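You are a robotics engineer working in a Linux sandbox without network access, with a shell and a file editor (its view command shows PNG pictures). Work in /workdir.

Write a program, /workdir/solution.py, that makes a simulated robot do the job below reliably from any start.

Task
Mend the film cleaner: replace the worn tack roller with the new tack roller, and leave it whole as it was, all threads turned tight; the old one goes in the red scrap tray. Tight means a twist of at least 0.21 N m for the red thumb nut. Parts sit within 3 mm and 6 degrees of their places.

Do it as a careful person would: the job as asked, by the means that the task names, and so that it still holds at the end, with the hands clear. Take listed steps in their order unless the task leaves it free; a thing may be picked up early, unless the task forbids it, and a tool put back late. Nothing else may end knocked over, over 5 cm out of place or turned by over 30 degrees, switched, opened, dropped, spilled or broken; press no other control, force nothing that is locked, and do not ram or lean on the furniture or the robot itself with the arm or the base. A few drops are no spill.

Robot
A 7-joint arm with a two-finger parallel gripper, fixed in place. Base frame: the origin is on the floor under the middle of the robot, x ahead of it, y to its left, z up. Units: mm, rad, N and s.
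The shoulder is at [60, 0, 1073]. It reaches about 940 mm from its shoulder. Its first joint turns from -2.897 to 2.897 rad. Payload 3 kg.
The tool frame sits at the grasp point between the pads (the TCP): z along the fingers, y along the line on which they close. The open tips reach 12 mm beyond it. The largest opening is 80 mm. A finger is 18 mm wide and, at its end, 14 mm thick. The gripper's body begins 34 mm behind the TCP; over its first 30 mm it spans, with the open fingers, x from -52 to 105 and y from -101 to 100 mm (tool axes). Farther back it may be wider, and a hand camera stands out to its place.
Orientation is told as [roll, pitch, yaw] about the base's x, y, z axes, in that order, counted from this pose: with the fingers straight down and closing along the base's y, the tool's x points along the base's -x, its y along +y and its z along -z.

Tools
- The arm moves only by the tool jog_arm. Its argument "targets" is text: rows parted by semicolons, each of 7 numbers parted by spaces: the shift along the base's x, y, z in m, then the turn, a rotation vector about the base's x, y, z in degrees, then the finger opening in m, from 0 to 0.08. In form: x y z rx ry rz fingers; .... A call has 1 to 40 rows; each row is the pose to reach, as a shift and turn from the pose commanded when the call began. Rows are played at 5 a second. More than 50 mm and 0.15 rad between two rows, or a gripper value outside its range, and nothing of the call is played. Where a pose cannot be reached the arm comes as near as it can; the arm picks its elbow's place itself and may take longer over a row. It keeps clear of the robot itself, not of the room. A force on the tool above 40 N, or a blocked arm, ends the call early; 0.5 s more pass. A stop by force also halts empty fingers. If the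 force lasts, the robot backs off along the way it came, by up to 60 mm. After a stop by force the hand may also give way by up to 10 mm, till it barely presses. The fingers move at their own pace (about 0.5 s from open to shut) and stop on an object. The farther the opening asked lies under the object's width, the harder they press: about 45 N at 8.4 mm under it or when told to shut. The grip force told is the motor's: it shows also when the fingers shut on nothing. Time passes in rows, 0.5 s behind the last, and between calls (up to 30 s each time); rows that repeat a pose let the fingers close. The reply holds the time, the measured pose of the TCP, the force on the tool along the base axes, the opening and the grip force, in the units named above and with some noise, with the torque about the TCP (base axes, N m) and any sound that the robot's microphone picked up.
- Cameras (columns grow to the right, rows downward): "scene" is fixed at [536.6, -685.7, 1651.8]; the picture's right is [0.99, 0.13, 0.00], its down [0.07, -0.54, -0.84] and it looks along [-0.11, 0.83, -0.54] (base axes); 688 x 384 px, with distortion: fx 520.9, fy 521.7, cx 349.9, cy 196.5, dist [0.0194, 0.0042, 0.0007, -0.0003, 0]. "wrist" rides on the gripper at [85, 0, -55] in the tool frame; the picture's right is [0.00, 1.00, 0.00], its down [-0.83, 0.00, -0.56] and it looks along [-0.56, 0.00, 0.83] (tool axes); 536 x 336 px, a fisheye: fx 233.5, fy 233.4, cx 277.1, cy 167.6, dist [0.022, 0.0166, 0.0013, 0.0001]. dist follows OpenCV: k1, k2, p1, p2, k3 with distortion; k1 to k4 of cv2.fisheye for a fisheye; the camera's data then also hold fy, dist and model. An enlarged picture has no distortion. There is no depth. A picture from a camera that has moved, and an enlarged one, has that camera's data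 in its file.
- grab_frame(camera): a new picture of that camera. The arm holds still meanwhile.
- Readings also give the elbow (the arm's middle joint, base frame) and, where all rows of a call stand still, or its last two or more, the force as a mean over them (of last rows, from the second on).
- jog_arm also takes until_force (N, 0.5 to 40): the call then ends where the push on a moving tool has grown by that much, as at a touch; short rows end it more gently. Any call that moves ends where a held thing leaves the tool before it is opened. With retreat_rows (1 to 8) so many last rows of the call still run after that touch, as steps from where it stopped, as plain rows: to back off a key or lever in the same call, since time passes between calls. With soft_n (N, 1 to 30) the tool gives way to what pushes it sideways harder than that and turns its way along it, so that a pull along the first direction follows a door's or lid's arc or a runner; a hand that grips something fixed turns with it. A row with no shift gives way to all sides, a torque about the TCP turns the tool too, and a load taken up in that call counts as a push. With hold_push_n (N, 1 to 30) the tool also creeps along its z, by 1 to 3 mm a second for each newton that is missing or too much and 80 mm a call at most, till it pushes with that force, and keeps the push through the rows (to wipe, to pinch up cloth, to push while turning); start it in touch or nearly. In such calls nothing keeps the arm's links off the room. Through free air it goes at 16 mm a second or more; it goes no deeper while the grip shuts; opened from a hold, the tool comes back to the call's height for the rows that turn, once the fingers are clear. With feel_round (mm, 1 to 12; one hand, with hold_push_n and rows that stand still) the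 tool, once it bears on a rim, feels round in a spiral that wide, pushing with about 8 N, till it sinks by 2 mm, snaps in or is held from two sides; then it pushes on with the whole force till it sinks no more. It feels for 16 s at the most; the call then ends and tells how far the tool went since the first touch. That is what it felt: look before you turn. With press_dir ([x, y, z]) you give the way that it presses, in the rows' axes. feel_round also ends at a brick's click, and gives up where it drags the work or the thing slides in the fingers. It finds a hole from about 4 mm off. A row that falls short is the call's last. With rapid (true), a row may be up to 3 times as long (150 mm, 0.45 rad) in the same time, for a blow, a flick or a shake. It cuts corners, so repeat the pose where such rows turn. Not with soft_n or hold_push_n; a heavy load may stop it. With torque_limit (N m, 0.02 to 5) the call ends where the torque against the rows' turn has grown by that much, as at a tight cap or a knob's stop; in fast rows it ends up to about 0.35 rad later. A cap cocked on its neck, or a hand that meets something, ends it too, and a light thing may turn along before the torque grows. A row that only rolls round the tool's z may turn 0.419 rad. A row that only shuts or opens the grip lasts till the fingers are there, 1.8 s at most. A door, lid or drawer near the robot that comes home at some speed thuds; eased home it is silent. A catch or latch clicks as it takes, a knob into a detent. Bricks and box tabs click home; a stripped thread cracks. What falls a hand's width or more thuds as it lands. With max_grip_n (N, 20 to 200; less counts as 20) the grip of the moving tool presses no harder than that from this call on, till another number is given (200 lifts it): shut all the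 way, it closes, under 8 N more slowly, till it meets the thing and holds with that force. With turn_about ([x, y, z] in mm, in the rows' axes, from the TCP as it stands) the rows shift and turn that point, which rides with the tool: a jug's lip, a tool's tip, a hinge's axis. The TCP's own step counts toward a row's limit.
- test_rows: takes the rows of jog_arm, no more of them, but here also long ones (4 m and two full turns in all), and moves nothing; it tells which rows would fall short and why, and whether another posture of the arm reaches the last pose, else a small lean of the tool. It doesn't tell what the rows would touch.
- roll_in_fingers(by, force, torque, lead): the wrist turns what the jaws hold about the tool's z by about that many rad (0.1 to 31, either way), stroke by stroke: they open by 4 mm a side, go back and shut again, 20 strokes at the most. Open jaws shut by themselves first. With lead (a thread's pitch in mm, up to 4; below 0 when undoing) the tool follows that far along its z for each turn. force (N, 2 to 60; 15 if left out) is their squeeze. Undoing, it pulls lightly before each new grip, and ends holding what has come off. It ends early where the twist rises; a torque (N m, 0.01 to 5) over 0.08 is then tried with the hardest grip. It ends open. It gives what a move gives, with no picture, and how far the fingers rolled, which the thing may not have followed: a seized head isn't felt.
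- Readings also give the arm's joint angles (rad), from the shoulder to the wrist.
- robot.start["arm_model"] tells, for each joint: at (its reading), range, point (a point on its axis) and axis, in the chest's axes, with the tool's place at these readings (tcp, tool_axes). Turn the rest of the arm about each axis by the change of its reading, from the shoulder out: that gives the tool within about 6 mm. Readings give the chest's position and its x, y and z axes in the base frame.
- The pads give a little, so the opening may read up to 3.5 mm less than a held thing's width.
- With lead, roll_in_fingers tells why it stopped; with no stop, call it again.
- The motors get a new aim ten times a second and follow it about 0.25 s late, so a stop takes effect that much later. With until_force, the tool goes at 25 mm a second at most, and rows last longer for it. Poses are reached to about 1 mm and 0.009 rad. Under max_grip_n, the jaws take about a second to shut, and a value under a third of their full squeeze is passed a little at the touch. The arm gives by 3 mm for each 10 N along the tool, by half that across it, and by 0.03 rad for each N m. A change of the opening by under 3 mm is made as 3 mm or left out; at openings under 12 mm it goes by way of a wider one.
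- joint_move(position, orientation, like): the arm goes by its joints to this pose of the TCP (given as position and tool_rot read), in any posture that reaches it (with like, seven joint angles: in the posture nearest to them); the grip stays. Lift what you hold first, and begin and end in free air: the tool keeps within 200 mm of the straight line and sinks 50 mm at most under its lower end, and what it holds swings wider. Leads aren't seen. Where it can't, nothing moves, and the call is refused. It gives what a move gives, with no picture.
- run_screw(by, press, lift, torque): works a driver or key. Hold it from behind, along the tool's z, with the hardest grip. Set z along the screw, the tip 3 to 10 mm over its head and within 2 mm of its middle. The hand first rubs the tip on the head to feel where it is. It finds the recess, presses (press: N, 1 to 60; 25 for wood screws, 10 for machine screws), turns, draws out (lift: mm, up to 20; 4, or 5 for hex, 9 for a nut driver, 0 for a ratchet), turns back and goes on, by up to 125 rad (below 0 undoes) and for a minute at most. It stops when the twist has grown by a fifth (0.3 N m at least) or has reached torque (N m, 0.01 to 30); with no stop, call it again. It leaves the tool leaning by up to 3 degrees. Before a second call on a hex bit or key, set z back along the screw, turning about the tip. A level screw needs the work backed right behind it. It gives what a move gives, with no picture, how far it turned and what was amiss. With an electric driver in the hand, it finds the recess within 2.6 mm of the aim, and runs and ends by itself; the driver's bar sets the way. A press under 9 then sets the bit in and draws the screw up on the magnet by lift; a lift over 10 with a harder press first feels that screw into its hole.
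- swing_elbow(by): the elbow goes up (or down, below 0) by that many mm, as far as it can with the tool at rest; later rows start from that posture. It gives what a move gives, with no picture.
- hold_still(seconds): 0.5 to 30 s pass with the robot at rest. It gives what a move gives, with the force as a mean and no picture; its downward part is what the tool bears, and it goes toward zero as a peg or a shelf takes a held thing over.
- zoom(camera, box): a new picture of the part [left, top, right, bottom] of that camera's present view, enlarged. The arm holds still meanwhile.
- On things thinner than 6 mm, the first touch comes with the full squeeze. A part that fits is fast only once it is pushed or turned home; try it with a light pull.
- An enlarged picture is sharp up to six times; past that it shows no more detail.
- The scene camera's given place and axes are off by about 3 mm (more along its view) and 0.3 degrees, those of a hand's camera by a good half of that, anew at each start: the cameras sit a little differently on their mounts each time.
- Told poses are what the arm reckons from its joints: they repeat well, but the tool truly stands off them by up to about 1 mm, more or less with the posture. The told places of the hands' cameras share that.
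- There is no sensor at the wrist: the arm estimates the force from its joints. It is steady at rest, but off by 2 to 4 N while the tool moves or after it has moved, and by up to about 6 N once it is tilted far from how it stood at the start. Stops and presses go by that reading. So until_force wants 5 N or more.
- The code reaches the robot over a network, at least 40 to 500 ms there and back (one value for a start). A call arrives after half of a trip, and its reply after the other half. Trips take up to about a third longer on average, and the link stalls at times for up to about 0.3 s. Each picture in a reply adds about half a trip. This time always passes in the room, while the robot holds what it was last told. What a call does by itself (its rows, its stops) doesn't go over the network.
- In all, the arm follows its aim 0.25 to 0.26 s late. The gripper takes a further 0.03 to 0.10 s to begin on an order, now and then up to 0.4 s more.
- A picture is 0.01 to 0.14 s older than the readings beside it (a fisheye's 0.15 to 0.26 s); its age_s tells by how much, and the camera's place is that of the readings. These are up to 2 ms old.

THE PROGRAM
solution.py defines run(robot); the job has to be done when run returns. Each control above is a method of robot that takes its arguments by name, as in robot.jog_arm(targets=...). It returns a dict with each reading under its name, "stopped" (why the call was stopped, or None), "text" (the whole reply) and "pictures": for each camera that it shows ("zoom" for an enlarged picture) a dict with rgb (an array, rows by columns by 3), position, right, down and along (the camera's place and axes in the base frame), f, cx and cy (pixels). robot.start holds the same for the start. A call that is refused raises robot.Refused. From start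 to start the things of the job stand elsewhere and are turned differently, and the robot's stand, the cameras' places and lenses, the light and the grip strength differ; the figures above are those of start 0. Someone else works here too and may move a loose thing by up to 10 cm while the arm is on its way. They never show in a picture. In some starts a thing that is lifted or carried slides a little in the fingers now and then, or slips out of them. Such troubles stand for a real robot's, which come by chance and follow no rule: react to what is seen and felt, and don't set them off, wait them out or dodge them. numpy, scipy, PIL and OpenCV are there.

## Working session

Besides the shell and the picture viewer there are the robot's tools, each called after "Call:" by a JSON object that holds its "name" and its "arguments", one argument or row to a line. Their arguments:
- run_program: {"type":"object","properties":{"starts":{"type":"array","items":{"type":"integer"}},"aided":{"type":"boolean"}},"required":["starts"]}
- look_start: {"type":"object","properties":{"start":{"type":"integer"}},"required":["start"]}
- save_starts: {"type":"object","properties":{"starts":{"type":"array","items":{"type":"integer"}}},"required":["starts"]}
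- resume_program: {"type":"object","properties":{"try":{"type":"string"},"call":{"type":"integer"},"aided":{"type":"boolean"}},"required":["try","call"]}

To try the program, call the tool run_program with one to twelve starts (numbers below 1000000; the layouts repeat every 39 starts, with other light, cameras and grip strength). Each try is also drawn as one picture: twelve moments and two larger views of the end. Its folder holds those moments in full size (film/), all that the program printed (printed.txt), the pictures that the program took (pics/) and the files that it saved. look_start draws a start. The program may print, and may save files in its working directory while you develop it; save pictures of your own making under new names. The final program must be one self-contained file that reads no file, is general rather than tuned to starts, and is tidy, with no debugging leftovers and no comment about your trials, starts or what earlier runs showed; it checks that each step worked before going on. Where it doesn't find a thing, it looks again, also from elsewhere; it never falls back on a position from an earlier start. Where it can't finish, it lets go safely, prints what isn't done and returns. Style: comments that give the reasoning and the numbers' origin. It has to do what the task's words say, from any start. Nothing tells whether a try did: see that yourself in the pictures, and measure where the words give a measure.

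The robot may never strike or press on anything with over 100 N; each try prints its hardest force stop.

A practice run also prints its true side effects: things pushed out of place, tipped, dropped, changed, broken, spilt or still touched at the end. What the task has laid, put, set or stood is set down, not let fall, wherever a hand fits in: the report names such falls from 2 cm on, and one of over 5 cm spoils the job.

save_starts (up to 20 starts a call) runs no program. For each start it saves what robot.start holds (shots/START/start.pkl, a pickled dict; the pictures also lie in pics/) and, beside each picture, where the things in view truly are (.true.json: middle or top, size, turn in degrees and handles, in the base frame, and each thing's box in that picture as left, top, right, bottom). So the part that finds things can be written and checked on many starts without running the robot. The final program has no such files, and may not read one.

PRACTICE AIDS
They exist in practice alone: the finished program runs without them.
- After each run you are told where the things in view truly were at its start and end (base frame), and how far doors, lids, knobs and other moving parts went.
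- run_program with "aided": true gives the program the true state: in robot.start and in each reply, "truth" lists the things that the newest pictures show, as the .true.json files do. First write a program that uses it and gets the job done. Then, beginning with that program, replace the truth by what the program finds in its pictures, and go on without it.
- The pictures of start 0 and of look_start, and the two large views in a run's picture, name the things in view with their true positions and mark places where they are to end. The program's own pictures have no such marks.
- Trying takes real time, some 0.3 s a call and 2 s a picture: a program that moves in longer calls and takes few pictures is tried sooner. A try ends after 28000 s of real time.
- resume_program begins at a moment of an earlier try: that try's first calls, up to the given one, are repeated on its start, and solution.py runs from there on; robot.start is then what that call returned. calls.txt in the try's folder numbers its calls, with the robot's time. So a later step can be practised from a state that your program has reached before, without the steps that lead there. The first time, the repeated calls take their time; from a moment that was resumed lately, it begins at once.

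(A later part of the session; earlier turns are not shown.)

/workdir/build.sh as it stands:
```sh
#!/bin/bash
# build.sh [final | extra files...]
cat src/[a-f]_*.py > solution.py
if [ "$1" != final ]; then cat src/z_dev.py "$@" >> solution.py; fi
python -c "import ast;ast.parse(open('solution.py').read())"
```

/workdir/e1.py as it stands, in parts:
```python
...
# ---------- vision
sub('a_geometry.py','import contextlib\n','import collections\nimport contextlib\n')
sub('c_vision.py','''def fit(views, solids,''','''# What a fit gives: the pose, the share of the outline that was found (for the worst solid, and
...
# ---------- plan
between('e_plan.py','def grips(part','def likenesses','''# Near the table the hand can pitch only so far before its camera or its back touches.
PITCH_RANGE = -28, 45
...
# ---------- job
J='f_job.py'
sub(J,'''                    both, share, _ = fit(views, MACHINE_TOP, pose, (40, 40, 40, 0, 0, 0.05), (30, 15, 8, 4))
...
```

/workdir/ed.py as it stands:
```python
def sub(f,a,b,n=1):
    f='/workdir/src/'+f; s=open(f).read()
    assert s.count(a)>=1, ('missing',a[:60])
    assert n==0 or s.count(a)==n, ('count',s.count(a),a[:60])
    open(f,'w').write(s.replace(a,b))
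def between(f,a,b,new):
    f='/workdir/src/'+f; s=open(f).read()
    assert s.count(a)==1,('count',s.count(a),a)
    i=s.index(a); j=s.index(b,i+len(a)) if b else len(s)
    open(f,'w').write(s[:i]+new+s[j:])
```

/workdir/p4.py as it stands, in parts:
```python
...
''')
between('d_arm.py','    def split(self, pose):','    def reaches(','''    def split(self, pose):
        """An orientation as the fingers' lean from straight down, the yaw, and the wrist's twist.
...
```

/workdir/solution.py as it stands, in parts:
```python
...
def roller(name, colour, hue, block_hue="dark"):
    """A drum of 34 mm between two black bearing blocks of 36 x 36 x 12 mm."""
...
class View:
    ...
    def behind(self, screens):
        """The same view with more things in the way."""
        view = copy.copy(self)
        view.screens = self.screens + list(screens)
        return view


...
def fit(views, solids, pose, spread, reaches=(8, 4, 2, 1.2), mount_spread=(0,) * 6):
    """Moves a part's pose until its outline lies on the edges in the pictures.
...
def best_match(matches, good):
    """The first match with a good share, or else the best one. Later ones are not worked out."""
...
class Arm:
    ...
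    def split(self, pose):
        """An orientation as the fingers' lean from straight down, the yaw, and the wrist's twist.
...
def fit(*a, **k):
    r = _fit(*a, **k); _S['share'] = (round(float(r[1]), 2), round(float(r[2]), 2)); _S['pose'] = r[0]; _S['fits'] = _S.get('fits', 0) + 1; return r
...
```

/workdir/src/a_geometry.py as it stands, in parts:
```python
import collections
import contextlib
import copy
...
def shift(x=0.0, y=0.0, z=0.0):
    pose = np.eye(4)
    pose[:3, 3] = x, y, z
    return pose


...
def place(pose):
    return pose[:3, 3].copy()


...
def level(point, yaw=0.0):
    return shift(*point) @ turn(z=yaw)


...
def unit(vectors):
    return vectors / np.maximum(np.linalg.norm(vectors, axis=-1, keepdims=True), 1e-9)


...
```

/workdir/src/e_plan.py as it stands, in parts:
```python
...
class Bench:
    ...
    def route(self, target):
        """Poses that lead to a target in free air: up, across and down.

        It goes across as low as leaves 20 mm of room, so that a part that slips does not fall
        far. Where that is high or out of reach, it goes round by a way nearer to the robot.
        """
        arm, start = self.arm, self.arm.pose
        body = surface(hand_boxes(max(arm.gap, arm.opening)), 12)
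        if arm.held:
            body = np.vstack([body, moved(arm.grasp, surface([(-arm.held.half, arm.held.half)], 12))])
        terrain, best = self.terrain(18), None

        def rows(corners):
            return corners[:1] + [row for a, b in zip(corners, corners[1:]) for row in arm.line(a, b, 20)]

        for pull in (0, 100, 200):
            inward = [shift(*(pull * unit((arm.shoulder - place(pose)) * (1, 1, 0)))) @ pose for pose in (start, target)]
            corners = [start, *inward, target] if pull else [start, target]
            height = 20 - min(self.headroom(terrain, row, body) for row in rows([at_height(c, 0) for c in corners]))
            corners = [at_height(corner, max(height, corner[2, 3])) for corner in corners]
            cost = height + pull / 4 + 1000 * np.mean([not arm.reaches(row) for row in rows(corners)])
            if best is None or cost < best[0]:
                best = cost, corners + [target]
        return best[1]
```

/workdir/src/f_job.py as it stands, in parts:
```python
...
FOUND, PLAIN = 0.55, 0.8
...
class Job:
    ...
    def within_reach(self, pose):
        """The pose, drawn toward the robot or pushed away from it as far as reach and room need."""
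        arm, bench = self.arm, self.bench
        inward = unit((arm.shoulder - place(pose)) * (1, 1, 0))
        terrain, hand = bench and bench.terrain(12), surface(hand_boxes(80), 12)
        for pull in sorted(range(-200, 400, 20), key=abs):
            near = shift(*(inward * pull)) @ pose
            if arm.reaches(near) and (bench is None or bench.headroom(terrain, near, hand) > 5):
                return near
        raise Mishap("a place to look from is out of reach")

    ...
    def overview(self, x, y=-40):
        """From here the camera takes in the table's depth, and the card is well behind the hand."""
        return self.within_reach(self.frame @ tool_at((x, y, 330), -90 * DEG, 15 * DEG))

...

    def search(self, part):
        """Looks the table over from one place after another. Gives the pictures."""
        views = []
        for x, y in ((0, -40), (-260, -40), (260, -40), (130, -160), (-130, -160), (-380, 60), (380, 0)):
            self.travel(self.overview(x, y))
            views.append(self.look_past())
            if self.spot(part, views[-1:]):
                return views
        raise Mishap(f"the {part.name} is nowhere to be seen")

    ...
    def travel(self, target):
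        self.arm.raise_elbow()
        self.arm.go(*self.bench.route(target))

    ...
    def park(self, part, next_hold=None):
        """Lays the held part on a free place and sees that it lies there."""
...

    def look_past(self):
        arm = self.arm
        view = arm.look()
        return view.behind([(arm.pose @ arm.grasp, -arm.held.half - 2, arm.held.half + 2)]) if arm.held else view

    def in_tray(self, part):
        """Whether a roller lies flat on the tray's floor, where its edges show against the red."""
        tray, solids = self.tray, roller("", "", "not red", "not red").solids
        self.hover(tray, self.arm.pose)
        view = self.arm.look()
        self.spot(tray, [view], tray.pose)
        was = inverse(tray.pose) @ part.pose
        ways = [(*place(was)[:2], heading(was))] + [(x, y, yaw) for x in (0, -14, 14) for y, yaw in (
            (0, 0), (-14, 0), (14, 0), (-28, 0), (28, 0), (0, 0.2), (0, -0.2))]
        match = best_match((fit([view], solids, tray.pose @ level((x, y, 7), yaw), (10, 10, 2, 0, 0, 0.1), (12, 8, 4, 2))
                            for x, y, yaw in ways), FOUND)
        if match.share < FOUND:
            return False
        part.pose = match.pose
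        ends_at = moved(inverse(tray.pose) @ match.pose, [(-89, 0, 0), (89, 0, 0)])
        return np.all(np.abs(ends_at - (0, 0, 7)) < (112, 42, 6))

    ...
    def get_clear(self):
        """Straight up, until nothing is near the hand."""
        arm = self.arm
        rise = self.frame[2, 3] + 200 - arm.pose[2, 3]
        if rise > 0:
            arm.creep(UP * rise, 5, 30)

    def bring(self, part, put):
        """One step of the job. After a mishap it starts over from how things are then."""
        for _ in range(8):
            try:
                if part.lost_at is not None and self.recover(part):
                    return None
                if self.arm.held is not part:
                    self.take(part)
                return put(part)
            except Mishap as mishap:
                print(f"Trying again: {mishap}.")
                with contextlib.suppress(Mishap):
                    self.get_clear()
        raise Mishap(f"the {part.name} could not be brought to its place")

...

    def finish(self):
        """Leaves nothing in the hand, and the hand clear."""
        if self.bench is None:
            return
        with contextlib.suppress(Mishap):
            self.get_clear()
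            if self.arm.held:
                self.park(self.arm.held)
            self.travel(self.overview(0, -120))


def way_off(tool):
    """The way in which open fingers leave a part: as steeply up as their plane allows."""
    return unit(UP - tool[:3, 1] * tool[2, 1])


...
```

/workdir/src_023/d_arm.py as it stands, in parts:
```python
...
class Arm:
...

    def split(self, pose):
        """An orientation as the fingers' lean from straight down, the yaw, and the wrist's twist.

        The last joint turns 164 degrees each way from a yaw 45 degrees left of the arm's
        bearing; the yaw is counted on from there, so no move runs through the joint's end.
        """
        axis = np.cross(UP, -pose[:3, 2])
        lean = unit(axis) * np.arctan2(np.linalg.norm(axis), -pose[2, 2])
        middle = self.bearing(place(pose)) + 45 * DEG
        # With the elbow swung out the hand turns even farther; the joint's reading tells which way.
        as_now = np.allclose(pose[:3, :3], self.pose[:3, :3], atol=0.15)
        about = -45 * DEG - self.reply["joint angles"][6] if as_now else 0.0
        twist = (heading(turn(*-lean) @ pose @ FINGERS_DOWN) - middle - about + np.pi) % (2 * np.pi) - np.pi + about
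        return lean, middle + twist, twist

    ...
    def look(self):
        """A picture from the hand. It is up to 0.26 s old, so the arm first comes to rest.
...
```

```bash
cd /workdir; ./build.sh final; python -m pyflakes solution.py 2>&1 | head; python - <<'E'
import ast,re
s=open('solution.py').read()
for i,l in enumerate(s.split('\n'),1):
    if len(l)>120: print(i,len(l))
t=ast.parse(s)
names=set()
for n in ast.walk(t):
    if isinstance(n,(ast.FunctionDef,ast.ClassDef)): names.add(n.name)
    if isinstance(n,ast.Name) and isinstance(n.ctx,ast.Store): names.add(n.id)
    if isinstance(n,ast.Attribute) and isinstance(n.ctx,ast.Store): names.add(n.attr)
    if isinstance(n,ast.arg): names.add(n.arg)
for n in sorted(names):
    if len(re.findall(r'\b'+re.escape(n)+r'\b',s))<2: print('unused',n)
print(len(s.split('\n')))
E
cat ed.py; ls runs | tail -20; grep -h "close_on" runs/026_start*/log.txt | awk '{print $(NF-6)}' | sort -n | uniq -c | head -0; for d in runs/026_start*; do echo $d $(grep -h "close_on new" $d/log.txt | head -1); done
```

```text
python3.13: No module named pyflakes
918 121
1364 121
unused run
1520
def sub(f,a,b,n=1):
    f='/workdir/src/'+f; s=open(f).read()
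    assert s.count(a)>=1, ('missing',a[:60])
    assert n==0 or s.count(a)==n, ('count',s.count(a),a[:60])
    open(f,'w').write(s.replace(a,b))
def between(f,a,b,new):
    f='/workdir/src/'+f; s=open(f).read()
    assert s.count(a)==1,('count',s.count(a),a)
    i=s.index(a); j=s.index(b,i+len(a)) if b else len(s)
    open(f,'w').write(s[:i]+new+s[j:])
023_start27
023_start31
023_start47
023_start7
024_start0
025_start0
026_start17
026_start2
026_start23
026_start26
026_start27
026_start31
026_start37
026_start38
026_start4
026_start52
026_start7
026_start76
027_start2
028_start2
runs/026_start17 694.8 #155 close_on new tack roller 33.4 44.0 (-229.2 114.3 18.3|r0.0 p-12.6 y16.3)
runs/026_start2 701.3 #151 close_on new tack roller 33.7 35.5 (-270.3 -15.8 18.5|r0.1 p-12.7 y96.7)
runs/026_start23 688.7 #145 close_on new tack roller 33.4 43.9 (-191.0 138.1 17.9|r0.1 p-12.7 y-6.1)
runs/026_start26 701.6 #173 close_on new tack roller 33.3 36.1 (-284.2 199.0 18.9|r-0.3 p-13.0 y-119.0)
runs/026_start27 866.9 #197 close_on new tack roller 33.7 41.1 (-258.4 6.3 18.2|r-0.0 p12.1 y-32.1)
runs/026_start31 786.7 #192 close_on new tack roller 33.7 39.8 (-207.8 -60.4 17.0|r0.1 p-13.1 y79.9)
runs/026_start37 762.3 #212 close_on new tack roller 33.5 35.6 (-366.1 31.2 24.5|r-15.4 p11.8 y-52.1)
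runs/026_start38 735.3 #154 close_on new tack roller 33.7 38.4 (-216.6 -130.1 17.4|r0.0 p-12.7 y-76.4)
runs/026_start4 676.8 #157 close_on new tack roller 33.3 42.7 (-250.1 -50.0 24.8|r-15.5 p-12.5 y-39.8)
runs/026_start52 740.3 #165 close_on new tack roller 33.6 33.3 (-358.1 -79.1 19.4|r-0.1 p-12.8 y4.9)
runs/026_start7 692.2 #157 close_on new tack roller 33.3 41.8 (-392.1 38.9 21.7|r8.2 p-12.7 y55.4)
runs/026_start76 764.1 #176 close_on new tack roller 33.5 35.2 (-319.0 -25.5 17.0|r0.2 p-13.2 y-49.1)
```

```bash
cd /workdir; cp -r src src_028; python - <<'E'
from ed import *
sub('a_geometry.py','import collections\n','''"""Replaces the film cleaner's worn tack roller.

The worn roller lies lowest in two slotted posts, under the white adhesive roll and a bridge
bar that two thumb nuts hold down. So nuts, bar and roll come off and are laid on the table,
the worn roller goes into the tray, and the machine is built up again on the new one.

Everything is placed by fitting the parts' outlines to the hand camera's pictures. Each step
is checked by the jaws' width, the force or a picture, and is started over when it has failed.
"""

import collections
''')
sub('f_job.py','''    def look_past(self):
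        arm = self.arm
        view = arm.look()
        return view.behind([(arm.pose @ arm.grasp, -arm.held.half - 2, arm.held.half + 2)]) if arm.held else view

''','')
sub('f_job.py','''    def search(self, part):''','''    def look_past(self):
        """A picture in which what the held part hides does not count."""
        arm = self.arm
        view = arm.look()
        return view.behind([(arm.pose @ arm.grasp, -arm.held.half - 2, arm.held.half + 2)]) if arm.held else view

    def search(self, part):''')
between('f_job.py','    def finish(self):','def way_off','''    def finish(self):
        """Leaves nothing in the hand, and the hand clear."""
        for _ in range(3 if self.bench else 0):
            with contextlib.suppress(Mishap, self.arm.robot.Refused):
                self.get_clear()
                if self.arm.held:
                    self.park(self.arm.held)
                self.travel(self.overview(0, -120))
                return


''')
sub('f_job.py','''            except Mishap as mishap:
                print(f"Trying again: {mishap}.")''','''            except (Mishap, self.arm.robot.Refused) as mishap:
                print(f"Trying again: {mishap}.")''')
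sub('e_plan.py','''            inward = [shift(*(pull * unit((arm.shoulder - place(pose)) * (1, 1, 0)))) @ pose for pose in (start, target)]
''','''            inward = [shift(*(pull * arm.inward(pose))) @ pose for pose in (start, target)]
''')
sub('d_arm.py','''    def split(self, pose):''','''    def inward(self, pose):
        """The level direction from a pose toward the robot."""
        return unit((self.shoulder - place(pose)) * (1, 1, 0))

    def split(self, pose):''')
sub('f_job.py','''        inward = unit((arm.shoulder - place(pose)) * (1, 1, 0))
''','')
sub('f_job.py','''            near = shift(*(inward * pull)) @ pose''','''            near = shift(*(pull * arm.inward(pose))) @ pose''')
sub('f_job.py','''        match = best_match((fit([view], solids, tray.pose @ level((x, y, 7), yaw), (10, 10, 2, 0, 0, 0.1), (12, 8, 4, 2))
                            for x, y, yaw in ways), FOUND)''','''        guesses = (tray.pose @ level((x, y, 7), yaw) for x, y, yaw in ways)
        match = best_match((fit([view], solids, pose, (10, 10, 2, 0, 0, 0.1), (12, 8, 4, 2)) for pose in guesses), FOUND)''')
E
./build.sh final; awk 'length>120{print FILENAME": "FNR": "length}' solution.py; grep -n "for pose in guesses" solution.py
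```

```text
solution.py: 1379: 121
1379:        match = best_match((fit([view], solids, pose, (10, 10, 2, 0, 0, 0.1), (12, 8, 4, 2)) for pose in guesses), FOUND)
```

```bash
cd /workdir; python - <<'E'
from ed import *
sub('f_job.py','''        match = best_match((fit([view], solids, pose, (10, 10, 2, 0, 0, 0.1), (12, 8, 4, 2)) for pose in guesses), FOUND)''','''        matches = (fit([view], solids, guess, (10, 10, 2, 0, 0, 0.1), (12, 8, 4, 2)) for guess in guesses)
        match = best_match(matches, FOUND)''')
E
./build.sh; awk 'length>120{print FILENAME": "FNR": "length}' src/[a-f]_*.py
```

```text
(no output)
```

Call:
{"name": "run_program", "arguments": {
  "starts": [120,122,123,126,127,129,131,132,136,137,138,141],
  "aided": false
}}

```text
start 120: the program ran to its end; ended at 1426 s after 395 calls; force stops 0; side effects: none; picture: runs/029_start120/film.png
truly, at the start (base frame, mm): new tack roller middle [297.0, 751.0, 758.0], turned -50.0 degrees; white adhesive roll middle [470.0, 491.0, 837.0], turned -45.0 degrees; yellow bridge bar middle [470.0, 491.0, 862.0], turned -45.0 degrees; red thumb nut middle [391.0, 571.0, 877.0], turned -45.0 degrees; red thumb nut middle [549.0, 412.0, 877.0], turned -45.0 degrees; worn tack roller middle [470.0, 491.0, 801.0], turned -45.0 degrees; red scrap tray top [697.0, 308.0, 744.0], turned -45.0 degrees
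truly, at the end (base frame, mm): new tack roller middle [470.0, 491.0, 801.0], turned -45.0 degrees; white adhesive roll middle [470.0, 492.0, 837.0], turned -45.0 degrees; yellow bridge bar middle [471.0, 492.0, 862.0], turned -45.0 degrees; red thumb nut middle [391.0, 571.0, 877.0], turned -42.0 degrees; red thumb nut middle [549.0, 412.0, 877.0], turned -134.0 degrees; worn tack roller middle [704.0, 314.0, 762.0], turned -45.0 degrees; red scrap tray top [697.0, 308.0, 744.0], turned -45.0 degrees
Done: take off the left thumb nut.
Done: take off the right thumb nut.
Trying again: the bridge bar is not in the fingers.
Done: take off the bridge bar.
Done: take off the white adhesive roll.
Done: lay the worn tack roller in the tray.
Done: put in the new tack roller.
Done: put in the white adhesive roll.
Done: put in the bridge bar.
Done: tighten the left thumb nut.
Trying again: the right thumb nut is not in the fingers.
Done: tighten the right thumb nut.

start 122: the program ran to its end; ended at 1499 s after 416 calls; force stops 0; side effects: none; picture: runs/029_start122/film.png
truly, at the start (base frame, mm): new tack roller middle [889.0, 234.0, 758.0], turned 13.0 degrees; white adhesive roll middle [730.0, 15.0, 837.0], turned -90.0 degrees; yellow bridge bar middle [730.0, 15.0, 862.0], turned -90.0 degrees; red thumb nut middle [730.0, 127.0, 877.0], turned -90.0 degrees; red thumb nut middle [730.0, -97.0, 877.0], turned -90.0 degrees; worn tack roller middle [730.0, 15.0, 801.0], turned -90.0 degrees; red scrap tray top [760.0, -275.0, 744.0], turned -90.0 degrees
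truly, at the end (base frame, mm): new tack roller middle [730.0, 15.0, 801.0], turned -90.0 degrees; white adhesive roll middle [730.0, 15.0, 837.0], turned -90.0 degrees; yellow bridge bar middle [730.0, 16.0, 862.0], turned -90.0 degrees; red thumb nut middle [730.0, 127.0, 877.0], turned -60.0 degrees; red thumb nut middle [730.0, -97.0, 877.0], turned -56.0 degrees; worn tack roller middle [752.0, -274.0, 762.0], turned -90.0 degrees; red scrap tray top [761.0, -275.0, 744.0], turned -90.0 degrees
Done: take off the left thumb nut.
Done: take off the right thumb nut.
Done: take off the bridge bar.
Done: take off the white adhesive roll.
Done: lay the worn tack roller in the tray.
Done: put in the new tack roller.
Done: put in the white adhesive roll.
Done: put in the bridge bar.
Done: tighten the left thumb nut.
Done: tighten the right thumb nut.

start 123: the program ran to its end; ended at 1536 s after 363 calls; force stops 0; side effects: none; picture: runs/029_start123/film.png
truly, at the start (base frame, mm): new tack roller middle [263.0, 770.0, 758.0], turned -75.0 degrees; white adhesive roll middle [506.0, 527.0, 837.0], turned -45.0 degrees; yellow bridge bar middle [506.0, 527.0, 862.0], turned -45.0 degrees; red thumb nut middle [426.0, 606.0, 877.0], turned -45.0 degrees; red thumb nut middle [585.0, 448.0, 877.0], turned -45.0 degrees; worn tack roller middle [506.0, 527.0, 801.0], turned -45.0 degrees; red scrap tray top [732.0, 343.0, 744.0], turned -45.0 degrees
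truly, at the end (base frame, mm): new tack roller middle [505.0, 527.0, 801.0], turned -45.0 degrees; white adhesive roll middle [505.0, 527.0, 837.0], turned 135.0 degrees; yellow bridge bar middle [505.0, 528.0, 862.0], turned -45.0 degrees; red thumb nut middle [426.0, 606.0, 877.0], turned -6.0 degrees; red thumb nut middle [585.0, 448.0, 877.0], turned -26.0 degrees; worn tack roller middle [732.0, 343.0, 762.0], turned -45.0 degrees; red scrap tray top [732.0, 343.0, 744.0], turned -45.0 degrees
Done: take off the left thumb nut.
Done: take off the right thumb nut.
Done: take off the bridge bar.
Done: take off the white adhesive roll.
Done: lay the worn tack roller in the tray.
Done: put in the new tack roller.
Done: put in the white adhesive roll.
Done: put in the bridge bar.
Done: tighten the left thumb nut.
Done: tighten the right thumb nut.

start 126: the program ran to its end; ended at 1801 s after 365 calls; force stops 0; side effects: none; picture: runs/029_start126/film.png
truly, at the start (base frame, mm): new tack roller middle [369.0, 769.0, 758.0], turned -156.0 degrees; white adhesive roll middle [506.0, 456.0, 837.0], turned -45.0 degrees; yellow bridge bar middle [506.0, 456.0, 862.0], turned -45.0 degrees; red thumb nut middle [426.0, 535.0, 877.0], turned -45.0 degrees; red thumb nut middle [585.0, 377.0, 877.0], turned -45.0 degrees; worn tack roller middle [506.0, 456.0, 801.0], turned -45.0 degrees; red scrap tray top [732.0, 272.0, 744.0], turned -45.0 degrees
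truly, at the end (base frame, mm): new tack roller middle [506.0, 456.0, 801.0], turned 135.0 degrees; white adhesive roll middle [506.0, 456.0, 837.0], turned -45.0 degrees; yellow bridge bar middle [506.0, 457.0, 862.0], turned -45.0 degrees; red thumb nut middle [426.0, 535.0, 877.0], turned -47.0 degrees; red thumb nut middle [585.0, 377.0, 877.0], turned 3.0 degrees; worn tack roller middle [734.0, 272.0, 762.0], turned -44.0 degrees; red scrap tray top [732.0, 272.0, 744.0], turned -45.0 degrees; leaflet middle [673.0, 608.0, 873.0], turned -39.0 degrees
Done: take off the left thumb nut.
Done: take off the right thumb nut.
Done: take off the bridge bar.
Done: take off the white adhesive roll.
Done: lay the worn tack roller in the tray.
Done: put in the new tack roller.
Done: put in the white adhesive roll.
Done: put in the bridge bar.
Done: tighten the left thumb nut.
Done: tighten the right thumb nut.

start 127: the program ran to its end; ended at 1580 s after 349 calls; force stops 0; side effects: none; picture: runs/029_start127/film.png
truly, at the start (base frame, mm): new tack roller middle [322.0, 656.0, 758.0], turned -116.0 degrees; white adhesive roll middle [506.0, 527.0, 837.0], turned -45.0 degrees; yellow bridge bar middle [506.0, 527.0, 862.0], turned -45.0 degrees; red thumb nut middle [426.0, 606.0, 877.0], turned -45.0 degrees; red thumb nut middle [585.0, 448.0, 877.0], turned -45.0 degrees; worn tack roller middle [506.0, 527.0, 801.0], turned -45.0 degrees; red scrap tray top [732.0, 343.0, 744.0], turned -45.0 degrees
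truly, at the end (base frame, mm): new tack roller middle [506.0, 527.0, 801.0], turned -45.0 degrees; white adhesive roll middle [505.0, 527.0, 837.0], turned -45.0 degrees; yellow bridge bar middle [506.0, 528.0, 862.0], turned -45.0 degrees; red thumb nut middle [426.0, 606.0, 877.0], turned -12.0 degrees; red thumb nut middle [585.0, 448.0, 877.0], turned -29.0 degrees; worn tack roller middle [733.0, 343.0, 762.0], turned 128.0 degrees; red scrap tray top [732.0, 343.0, 744.0], turned -45.0 degrees
Done: take off the left thumb nut.
Done: take off the right thumb nut.
Done: take off the bridge bar.
Done: take off the white adhesive roll.
Done: lay the worn tack roller in the tray.
Done: put in the new tack roller.
Done: put in the white adhesive roll.
Done: put in the bridge bar.
Done: tighten the left thumb nut.
Done: tighten the right thumb nut.

start 129: the program ran to its end; ended at 1434 s after 345 calls; force stops 0; side effects: none; picture: runs/029_start129/film.png
truly, at the start (base frame, mm): new tack roller middle [268.0, 789.0, 758.0], turned 10.0 degrees; white adhesive roll middle [435.0, 527.0, 837.0], turned -45.0 degrees; yellow bridge bar middle [435.0, 527.0, 862.0], turned -45.0 degrees; red thumb nut middle [356.0, 606.0, 877.0], turned -45.0 degrees; red thumb nut middle [514.0, 448.0, 877.0], turned -45.0 degrees; worn tack roller middle [435.0, 527.0, 801.0], turned -45.0 degrees; red scrap tray top [661.0, 343.0, 744.0], turned -45.0 degrees
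truly, at the end (base frame, mm): new tack roller middle [435.0, 527.0, 801.0], turned -45.0 degrees; white adhesive roll middle [435.0, 527.0, 837.0], turned -45.0 degrees; yellow bridge bar middle [435.0, 527.0, 862.0], turned -45.0 degrees; red thumb nut middle [356.0, 606.0, 877.0], turned -43.0 degrees; red thumb nut middle [514.0, 448.0, 877.0], turned -21.0 degrees; worn tack roller middle [661.0, 342.0, 762.0], turned 128.0 degrees; red scrap tray top [661.0, 343.0, 744.0], turned -45.0 degrees
Done: take off the left thumb nut.
Done: take off the right thumb nut.
Done: take off the bridge bar.
Done: take off the white adhesive roll.
Done: lay the worn tack roller in the tray.
Done: put in the new tack roller.
Done: put in the white adhesive roll.
Done: put in the bridge bar.
Done: tighten the left thumb nut.
Done: tighten the right thumb nut.

start 131: the program ran to its end; ended at 1545 s after 390 calls; force stops 0; side effects: none; picture: runs/029_start131/film.png
truly, at the start (base frame, mm): new tack roller middle [270.0, 793.0, 758.0], turned -106.0 degrees; white adhesive roll middle [470.0, 491.0, 837.0], turned -45.0 degrees; yellow bridge bar middle [470.0, 491.0, 862.0], turned -45.0 degrees; red thumb nut middle [391.0, 571.0, 877.0], turned -45.0 degrees; red thumb nut middle [549.0, 412.0, 877.0], turned -45.0 degrees; worn tack roller middle [470.0, 491.0, 801.0], turned -45.0 degrees; red scrap tray top [697.0, 308.0, 744.0], turned -45.0 degrees
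truly, at the end (base frame, mm): new tack roller middle [470.0, 491.0, 801.0], turned 135.0 degrees; white adhesive roll middle [470.0, 492.0, 837.0], turned -45.0 degrees; yellow bridge bar middle [470.0, 493.0, 862.0], turned -45.0 degrees; red thumb nut middle [391.0, 571.0, 877.0], turned -46.0 degrees; red thumb nut middle [549.0, 412.0, 877.0], turned -32.0 degrees; worn tack roller middle [698.0, 308.0, 762.0], turned 142.0 degrees; red scrap tray top [697.0, 308.0, 744.0], turned -45.0 degrees
Done: take off the left thumb nut.
Done: take off the right thumb nut.
Done: take off the bridge bar.
Done: take off the white adhesive roll.
Done: lay the worn tack roller in the tray.
Done: put in the new tack roller.
Done: put in the white adhesive roll.
Done: put in the bridge bar.
Done: tighten the left thumb nut.
Done: tighten the right thumb nut.

start 132: the program ran to its end; ended at 1378 s after 343 calls; force stops 0; side effects: none; picture: runs/029_start132/film.png
truly, at the start (base frame, mm): new tack roller middle [316.0, 687.0, 758.0], turned 91.0 degrees; white adhesive roll middle [506.0, 527.0, 837.0], turned -45.0 degrees; yellow bridge bar middle [506.0, 527.0, 862.0], turned -45.0 degrees; red thumb nut middle [426.0, 606.0, 877.0], turned -45.0 degrees; red thumb nut middle [585.0, 448.0, 877.0], turned -45.0 degrees; worn tack roller middle [506.0, 527.0, 801.0], turned -45.0 degrees; red scrap tray top [732.0, 343.0, 744.0], turned -45.0 degrees; five-key sample panel middle [795.0, 32.0, 747.0], turned -43.0 degrees
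truly, at the end (base frame, mm): new tack roller middle [505.0, 527.0, 801.0], turned 135.0 degrees; white adhesive roll middle [506.0, 527.0, 837.0], turned -45.0 degrees; yellow bridge bar middle [506.0, 527.0, 862.0], turned -45.0 degrees; red thumb nut middle [426.0, 606.0, 877.0], turned 18.0 degrees; red thumb nut middle [585.0, 448.0, 877.0], turned -38.0 degrees; worn tack roller middle [732.0, 343.0, 762.0], turned 128.0 degrees; red scrap tray top [732.0, 343.0, 744.0], turned -45.0 degrees
Trying again: the left thumb nut is not in the fingers.
Done: take off the left thumb nut.
Done: take off the right thumb nut.
Done: take off the bridge bar.
Done: take off the white adhesive roll.
Done: lay the worn tack roller in the tray.
Done: put in the new tack roller.
Done: put in the white adhesive roll.
Done: put in the bridge bar.
Done: tighten the left thumb nut.
Done: tighten the right thumb nut.

start 136: the program ran to its end; ended at 1418 s after 330 calls; force stops 0; side effects: none; picture: runs/029_start136/film.png
truly, at the start (base frame, mm): new tack roller middle [255.0, 757.0, 758.0], turned -139.0 degrees; white adhesive roll middle [470.0, 562.0, 837.0], turned -45.0 degrees; yellow bridge bar middle [470.0, 562.0, 862.0], turned -45.0 degrees; red thumb nut middle [391.0, 641.0, 877.0], turned -45.0 degrees; red thumb nut middle [549.0, 483.0, 877.0], turned -45.0 degrees; worn tack roller middle [470.0, 562.0, 801.0], turned -45.0 degrees; red scrap tray top [697.0, 378.0, 744.0], turned -45.0 degrees
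truly, at the end (base frame, mm): new tack roller middle [470.0, 562.0, 801.0], turned 135.0 degrees; white adhesive roll middle [471.0, 562.0, 837.0], turned -45.0 degrees; yellow bridge bar middle [470.0, 563.0, 862.0], turned -45.0 degrees; red thumb nut middle [391.0, 641.0, 877.0], turned -55.0 degrees; red thumb nut middle [549.0, 483.0, 877.0], turned -27.0 degrees; worn tack roller middle [698.0, 377.0, 762.0], turned 128.0 degrees; red scrap tray top [697.0, 378.0, 744.0], turned -45.0 degrees
Done: take off the left thumb nut.
Done: take off the right thumb nut.
Done: take off the bridge bar.
Done: take off the white adhesive roll.
Done: lay the worn tack roller in the tray.
Done: put in the new tack roller.
Done: put in the white adhesive roll.
Done: put in the bridge bar.
Done: tighten the left thumb nut.
Done: tighten the right thumb nut.

start 137: the program ran to its end; ended at 1612 s after 373 calls; force stops 0; side effects: none; picture: runs/029_start137/film.png
truly, at the start (base frame, mm): new tack roller middle [376.0, 612.0, 758.0], turned 91.0 degrees; white adhesive roll middle [576.0, 456.0, 837.0], turned -45.0 degrees; yellow bridge bar middle [576.0, 456.0, 862.0], turned -45.0 degrees; red thumb nut middle [497.0, 535.0, 877.0], turned -45.0 degrees; red thumb nut middle [655.0, 377.0, 877.0], turned -45.0 degrees; worn tack roller middle [576.0, 456.0, 801.0], turned -45.0 degrees; red scrap tray top [803.0, 272.0, 744.0], turned -45.0 degrees
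truly, at the end (base frame, mm): new tack roller middle [576.0, 456.0, 801.0], turned 135.0 degrees; white adhesive roll middle [576.0, 457.0, 837.0], turned -45.0 degrees; yellow bridge bar middle [576.0, 457.0, 862.0], turned -45.0 degrees; red thumb nut middle [497.0, 535.0, 877.0], turned -12.0 degrees; red thumb nut middle [655.0, 377.0, 877.0], turned 7.0 degrees; worn tack roller middle [803.0, 271.0, 762.0], turned -38.0 degrees; red scrap tray top [803.0, 273.0, 744.0], turned -45.0 degrees; leaflet middle [796.0, 599.0, 873.0], turned -48.0 degrees
Done: take off the left thumb nut.
Done: take off the right thumb nut.
Done: take off the bridge bar.
Done: take off the white adhesive roll.
Done: lay the worn tack roller in the tray.
Done: put in the new tack roller.
Done: put in the white adhesive roll.
Done: put in the bridge bar.
Done: tighten the left thumb nut.
Done: tighten the right thumb nut.

start 138: the program ran to its end; ended at 1362 s after 329 calls; force stops 0; side effects: none; picture: runs/029_start138/film.png
truly, at the start (base frame, mm): new tack roller middle [355.0, 685.0, 758.0], turned -67.0 degrees; white adhesive roll middle [541.0, 491.0, 837.0], turned -45.0 degrees; yellow bridge bar middle [541.0, 491.0, 862.0], turned -45.0 degrees; red thumb nut middle [462.0, 571.0, 877.0], turned -45.0 degrees; red thumb nut middle [620.0, 412.0, 877.0], turned -45.0 degrees; worn tack roller middle [541.0, 491.0, 801.0], turned -45.0 degrees; red scrap tray top [767.0, 308.0, 744.0], turned -45.0 degrees
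truly, at the end (base frame, mm): new tack roller middle [541.0, 491.0, 801.0], turned -45.0 degrees; white adhesive roll middle [541.0, 492.0, 837.0], turned -45.0 degrees; yellow bridge bar middle [540.0, 493.0, 862.0], turned -45.0 degrees; red thumb nut middle [462.0, 571.0, 877.0], turned -34.0 degrees; red thumb nut middle [620.0, 412.0, 877.0], turned -28.0 degrees; worn tack roller middle [774.0, 315.0, 762.0], turned -45.0 degrees; red scrap tray top [767.0, 308.0, 744.0], turned -45.0 degrees; leaflet middle [650.0, 702.0, 873.0], turned -45.0 degrees
Done: take off the left thumb nut.
Done: take off the right thumb nut.
Done: take off the bridge bar.
Done: take off the white adhesive roll.
Done: lay the worn tack roller in the tray.
Done: put in the new tack roller.
Done: put in the white adhesive roll.
Done: put in the bridge bar.
Done: tighten the left thumb nut.
Done: tighten the right thumb nut.

start 141: the program ran to its end; ended at 1396 s after 347 calls; force stops 0; side effects: none; picture: runs/029_start141/film.png
truly, at the start (base frame, mm): new tack roller middle [251.0, 768.0, 758.0], turned 54.0 degrees; white adhesive roll middle [506.0, 598.0, 837.0], turned -45.0 degrees; yellow bridge bar middle [506.0, 598.0, 862.0], turned -45.0 degrees; red thumb nut middle [426.0, 677.0, 877.0], turned -45.0 degrees; red thumb nut middle [585.0, 518.0, 877.0], turned -45.0 degrees; worn tack roller middle [506.0, 598.0, 801.0], turned -45.0 degrees; red scrap tray top [732.0, 414.0, 744.0], turned -45.0 degrees
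truly, at the end (base frame, mm): new tack roller middle [505.0, 597.0, 801.0], turned -45.0 degrees; white adhesive roll middle [506.0, 597.0, 837.0], turned -45.0 degrees; yellow bridge bar middle [506.0, 598.0, 862.0], turned -45.0 degrees; red thumb nut middle [426.0, 677.0, 877.0], turned -54.0 degrees; red thumb nut middle [585.0, 518.0, 877.0], turned -37.0 degrees; worn tack roller middle [731.0, 413.0, 762.0], turned -31.0 degrees; red scrap tray top [731.0, 415.0, 744.0], turned -45.0 degrees; leaflet middle [625.0, 807.0, 873.0], turned -49.0 degrees
Done: take off the left thumb nut.
Done: take off the right thumb nut.
Trying again: the bridge bar is not in the fingers.
Done: take off the bridge bar.
Done: take off the white adhesive roll.
Done: lay the worn tack roller in the tray.
Done: put in the new tack roller.
Done: put in the white adhesive roll.
Trying again: the bridge bar is not in the fingers.
Done: put in the bridge bar.
Done: tighten the left thumb nut.
Done: tighten the right thumb nut.
```

```bash
cd /workdir; cat res.sh x2.py; grep -n "roll_in_fingers" runs/029_start126/log.txt | cut -c1-220; ls runs/029_start132 | grep state; tail -3 runs/029_start132/calls.txt
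```

```text
#!/bin/bash
# res.sh runs/NNN_startK CALL STEP : build a solution that goes on from a saved state
python - "$@" <<'P'
import sys,base64,zlib
run,n,step=sys.argv[1],int(sys.argv[2]),int(sys.argv[3])
b=base64.b64encode(zlib.compress(open(f'{run}/state{n:04d}.pkl','rb').read())).decode()
open('xr.py','w').write(f'''
import base64, zlib
def _prep(j):
    d = pickle.loads(zlib.decompress(base64.b64decode("{b}")))
    j.frame = d['frame']; a = j.arm; a.mount = d['mount']; a.opening = d['opening']; a.grasp = d['grasp']; a.shoulder = d['shoulder']; _S['n'] = d['n']
    for p, (pose, seat, lost, s) in zip(j.parts, d['parts']):
        p.pose, p.seat, p.lost_at = pose, seat, lost
        if s is not None: j.seats[p] = s
        if p.name == d['held']: a.held = p
    j.bench = Bench(a, j.frame, j.parts); vars(j.bench).update(d['bench'])
Job.prepare = _prep
_steps = Job.steps
Job.steps = lambda j: _steps(j)[{step}:]
''')
P
shift 3; ./build.sh xr.py "$@"

def _exp(j):
    arm, nut = j.arm, j.nuts[0]
    seat = j.over_stud(j.seats[nut]); tool = seat @ WORK_GRIPS['nut']
    def yaw(r=None):
        T = (r or arm.robot.grab_frame(camera='wrist'))['truth']
        return min((t for t in T if 'thumb' in t['name']), key=lambda t: np.linalg.norm(np.array(t['centre']) - place(seat)))['yaw']
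    def sweep(d, n, tag):
        out = []
        for _ in range(n):
            r = arm.note(arm.robot.jog_arm(targets=f'0 0 0 0 0 {-d} 0; 0 0 0 0 0 {-d} 0'))
            out.append('%.0f:%.2f' % (yaw(), r['wrist_torque'][2]))
        L('EXP', tag, 'gap', arm.gap, ' '.join(out))
    arm.opening = 51; j.travel(raised(tool, 40)); arm.settle(raised(tool, 40)); arm.creep(UP * -40, 2, 10); arm.fingers(0)
    L('EXP start', yaw(), arm.gap, arm.reply['grip_force'])
    sweep(-0.75, 40, 'off'); sweep(0.75, 70, 'on'); sweep(-0.75, 50, 'off')
    for T in (0.33, 0.33, 0.33, 0.45, 0.45, 0.45, 0.6, 0.6):
        arm.fingers(45); arm.go(tool); arm.fingers(0); arm.play([arm.pose @ turn(z=-k * 5 * DEG) for k in range(1, 15)]); arm.fingers(45)
        out = [yaw()]
        for f, by in ((20, 6), (60, 6), (60, 6)):
            r = arm.roll(by=by, force=f, lead=THREAD_PITCH, torque=T); out.append((yaw(), r['fingers rolled'], (r['stopped'] or '')[-18:]))
            arm.go(shift(*(place(seat) + UP * 9 - place(arm.pose))) @ arm.pose, step=2)
        L('EXP', T, out)
Job.steps = lambda j: [('exp', j.nuts[1], None)]
_b2 = Job.bring
Job.bring = lambda j, p, put: _exp(j) if put is None else _b2(j, p, put)
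8:   87.7 #40  > roll_in_fingers {'by': -31, 'force': 20, 'lead': -1.25}  [] [-1.1, 0.9, 0.9] 45.4 -15.533 z 886.6 j3,7 [0.813, -3.351]  154.8
9:  154.8 #41  > roll_in_fingers {'by': -31, 'force': 20, 'lead': -1.25}  [] [-1.8, 1.6, 1.0] 46.1 -15.708 z 891.2 j3,7 [0.899, -3.314]  230.2
10:  230.2 #42  > roll_in_fingers {'by': -31, 'force': 20, 'lead': -1.25} it has come off its thread and is still held [] [-1.8, 0.7, 1.9] 28.6 -9.425 z 899.5 j3,7 [0.92, -3.316]  276.2
24:  325.1 #64  > roll_in_fingers {'by': -31, 'force': 20, 'lead': -1.25}  [] [-0.4, 1.8, -0.8] 45.8 -15.533 z 886.7 j3,7 [0.826, -3.355]  391.6
25:  391.6 #65  > roll_in_fingers {'by': -31, 'force': 20, 'lead': -1.25}  [] [-0.5, 1.7, 0.0] 44.6 -15.708 z 889.1 j3,7 [0.845, -3.362]  465.0
26:  465.0 #66  > roll_in_fingers {'by': -31, 'force': 20, 'lead': -1.25} it has come off its thread and is still held [] [0.4, 1.2, 0.8] 28.6 -9.425 z 896.7 j3,7 [0.866, -3.368]  509.8
169: 1063.8 #307   > roll_in_fingers {'by': 31, 'force': 20, 'lead': 1.25, 'torque': 0.33}  [] [0.5, 1.8, 1.4] 44.6 18.675 z 887.9 j3,7 [-0.281, 2.072]  1128.0
170: 1129.5 #309   > roll_in_fingers {'by': 31, 'force': 20, 'lead': 1.25, 'torque': 0.33}  [] [-0.9, 0.8, 0.7] 44.6 15.708 z 882.0 j3,7 [-0.248, 2.07]  1191.3
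171: 1192.8 #311   > roll_in_fingers {'by': 31, 'force': 20, 'lead': 1.25, 'torque': 0.33}  [] [-0.4, 1.0, 0.8] 45.0 11.851 z 884.1 j3,7 [0.211, 0.517]  1259.3
172: 1260.6 #313   > roll_in_fingers {'by': 31, 'force': 20, 'lead': 1.25, 'torque': 0.33}  [] [-0.9, 2.5, 1.1] 44.3 17.453 z 885.8 j3,7 [-0.213, 2.075]  1337.2
173: 1338.5 #315   > roll_in_fingers {'by': 31, 'force': 20, 'lead': 1.25, 'torque': 0.33} the twist at the wrist rose to the torque asked for [] [0.0, 0.9, 1.7] 45.3 15.01 z 885.7 j3,7 [-0.026, 1.475]  1415.0
174: 1416.1 #317   > roll_in_fingers {'by': 6, 'force': 60, 'lead': 1.25, 'torque': 0.33} the twist at the wrist rose to the torque asked for [] [0.6, 1.3, 0.8] 44.3 0.017 z 885.7 j3,7 [-0.028, 1.503]  1428.1
192: 1484.5 #349   > roll_in_fingers {'by': 31, 'force': 20, 'lead': 1.25, 'torque': 0.33}  [] [-0.9, 1.9, 1.1] 45.0 18.675 z 885.7 j3,7 [-0.229, 2.075]  1549.2
193: 1550.3 #351   > roll_in_fingers {'by': 31, 'force': 20, 'lead': 1.25, 'torque': 0.33}  [] [-1.1, 0.4, 1.0] 44.6 15.708 z 883.6 j3,7 [-0.279, 2.073]  1612.1
194: 1613.4 #353   > roll_in_fingers {'by': 31, 'force': 20, 'lead': 1.25, 'torque': 0.33}  [] [0.4, 2.1, 1.3] 44.8 15.708 z 883.1 j3,7 [-0.421, 2.072]  1684.0
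195: 1685.3 #355   > roll_in_fingers {'by': 31, 'force': 20, 'lead': 1.25, 'torque': 0.33}  [] [-1.1, 0.1, 1.3] 44.6 12.584 z 885.8 j3,7 [-0.428, 2.066]  1752.3
196: 1753.7 #357   > roll_in_fingers {'by': 31, 'force': 20, 'lead': 1.25, 'torque': 0.33} the twist at the wrist rose to the torque asked for [] [-0.2, 0.1, 0.6] 44.3 0.227 z 885.2 j3,7 [0.087, -0.632]  1775.6
197: 1776.7 #359   > roll_in_fingers {'by': 6, 'force': 60, 'lead': 1.25, 'torque': 0.33} the twist at the wrist rose to the torque asked for [] [-1.9, 1.6, 0.0] 45.3 0.367 z 885.2 j3,7 [0.016, -0.202]  1789.8
state0037.pkl
state0072.pkl
state0092.pkl
state0115.pkl
state0132.pkl
state0157.pkl
state0220.pkl
state0251.pkl
state0284.pkl
state0313.pkl
341 1373.4 s grab_frame
342 1374.9 s jog_arm
343 1378.1 s jog_arm
```

View /workdir/runs/029_start141/film.png

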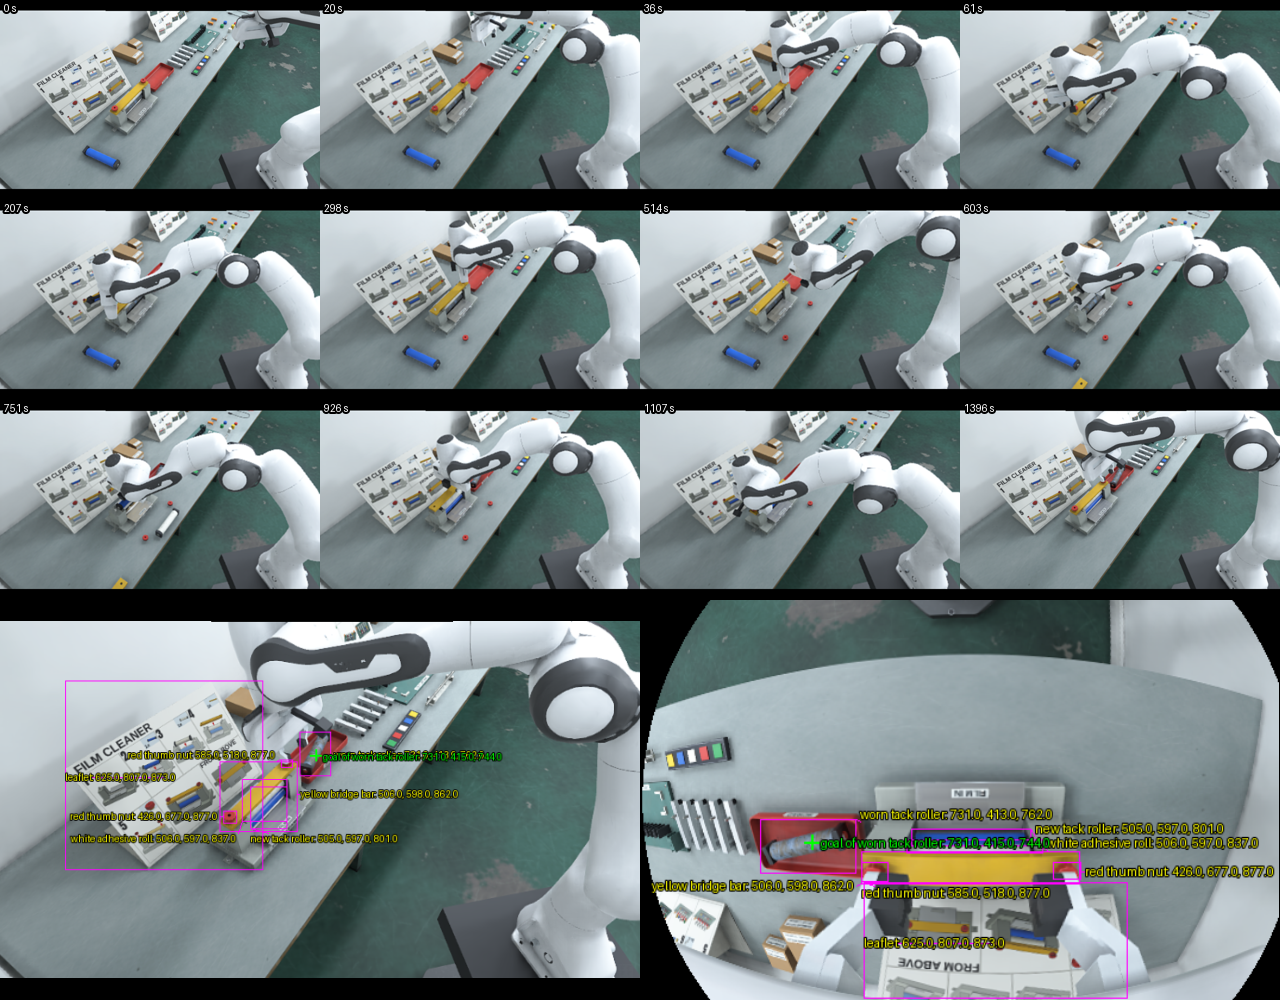

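```bash
cd /workdir; python - <<'E'
import glob,re
for d in sorted(glob.glob('runs/029_*')+glob.glob('runs/026_*')):
    L=open(d+'/log.txt').read().split('\n'); out=[];cur=None; g=None
    for l in L:
        if 'close_on new' in l: g=l.split()[7]
        if ' tighten ' in l and '!!' not in l: cur=[];out.append(cur)
        if 'roll_in_fingers' in l and "'torque'" in l:
            m=re.search(r'\] ([\d.]+) (-?[\d.]+) z',l); cur.append(('%.1f'%float(m.group(2)))+('T' if 'twist' in l else ''))
    print(d[5:],g,out)
E
grep -h "!!" runs/029_*/log.txt | cut -c1-150 | head -40
```

```text
026_start17 44.0 [['18.7', '15.7', '15.7', '15.7', '7.4T', '0.0T'], ['18.7', '15.7', '4.9T', '0.0T']]
026_start2 36.2 [['18.3', '15.7', '3.6T', '0.0T'], ['18.3', '15.7', '4.1T', '0.0T']]
026_start23 44.4 [['18.3', '15.7', '4.7T', '0.0T'], ['18.9', '15.7', '10.5T', '0.0T']]
026_start26 36.1 [['18.3', '15.7', '4.9T', '0.0T'], ['18.9', '15.7', '3.2T', '0.0T']]
026_start27 40.8 [['18.3', '15.7', '3.6T', '0.0T'], ['18.3', '15.7', '15.0T', '0.0T']]
026_start31 40.2 [['18.3', '15.7', '4.7T', '0.0T'], ['18.3', '15.7', '3.6T', '0.0T']]
026_start37 36.5 [['18.7', '15.7', '10.4', '3.7T', '0.0T'], ['18.7', '15.5', '4.0T', '0.0T']]
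026_start38 38.4 [['18.3', '15.7', '3.6T', '0.0T'], ['18.3', '15.7', '3.6T', '0.0T']]
026_start4 43.2 [['18.7', '15.7', '3.8T', '0.0T'], ['18.5', '15.7', '15.7', '7.9', '0.0T', '0.0T']]
026_start52 33.3 [['18.7', '15.7', '3.2T', '1.1T'], ['18.7', '15.7', '3.6T', '0.0T']]
026_start7 41.9 [['18.7', '15.5', '3.6T', '0.0T'], ['18.7', '15.7', '3.6T', '0.0T']]
026_start76 35.4 [['18.7', '15.7', '3.2T', '0.0T'], ['18.7', '15.7', '3.6T', '0.0T']]
029_start120 40.7 [['18.7', '15.7', '3.2T', '0.0T'], ['18.7', '15.7', '3.2T', '0.0T']]
029_start122 41.9 [['18.7', '15.7', '3.2T', '0.0T'], ['18.7', '15.7', '3.2T', '0.0T']]
029_start123 44.9 [['18.5', '15.7', '5.6T', '0.0T'], ['18.7', '15.7', '4.4T', '0.0T']]
029_start126 44.8 [['18.7', '15.7', '11.9', '17.5', '15.0T', '0.0T'], ['18.7', '15.7', '15.7', '12.6', '0.2T', '0.4T']]
029_start127 32.2 [['18.5', '15.7', '3.2T', '0.0T'], ['18.7', '15.7', '13.5', '5.1T', '0.4T']]
029_start129 31.7 [['18.7', '15.7', '3.2T', '0.0T'], ['18.7', '15.7', '5.2T', '0.0T']]
029_start131 42.6 [['18.7', '15.7', '3.2T', '0.0T'], ['18.7', '15.7', '11.2', '0.0T', '0.0T']]
029_start132 41.0 [['18.5', '15.7', '3.2T', '0.0T'], ['18.7', '15.7', '4.2T', '0.5T']]
029_start136 33.4 [['18.5', '15.7', '4.2T', '0.0T'], ['18.7', '15.7', '3.6T', '0.0T']]
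029_start137 38.2 [['18.7', '15.7', '6.3', '6.0T', '0.4T'], ['18.5', '15.7', '3.6T', '0.0T']]
029_start138 31.9 [['18.7', '15.7', '3.5T', '0.0T'], ['18.7', '15.7', '3.6T', '0.0T']]
029_start141 43.1 [['18.3', '15.7', '5.1T', '0.0T'], ['18.3', '15.7', '3.6T', '0.0T']]
  546.1 #91  !! park the bridge bar is not in the fingers
 1171.2 #342  !! screw_on the right thumb nut is not in the fingers
  271.6 #47  !! park the left thumb nut is not in the fingers
  529.0 #81  !! lift_out the bridge bar is not in the fingers
  888.4 #251   !! line_up the bridge bar is not in the fingers
  888.4 #251  !! put_in the bridge bar is not in the fingers
```

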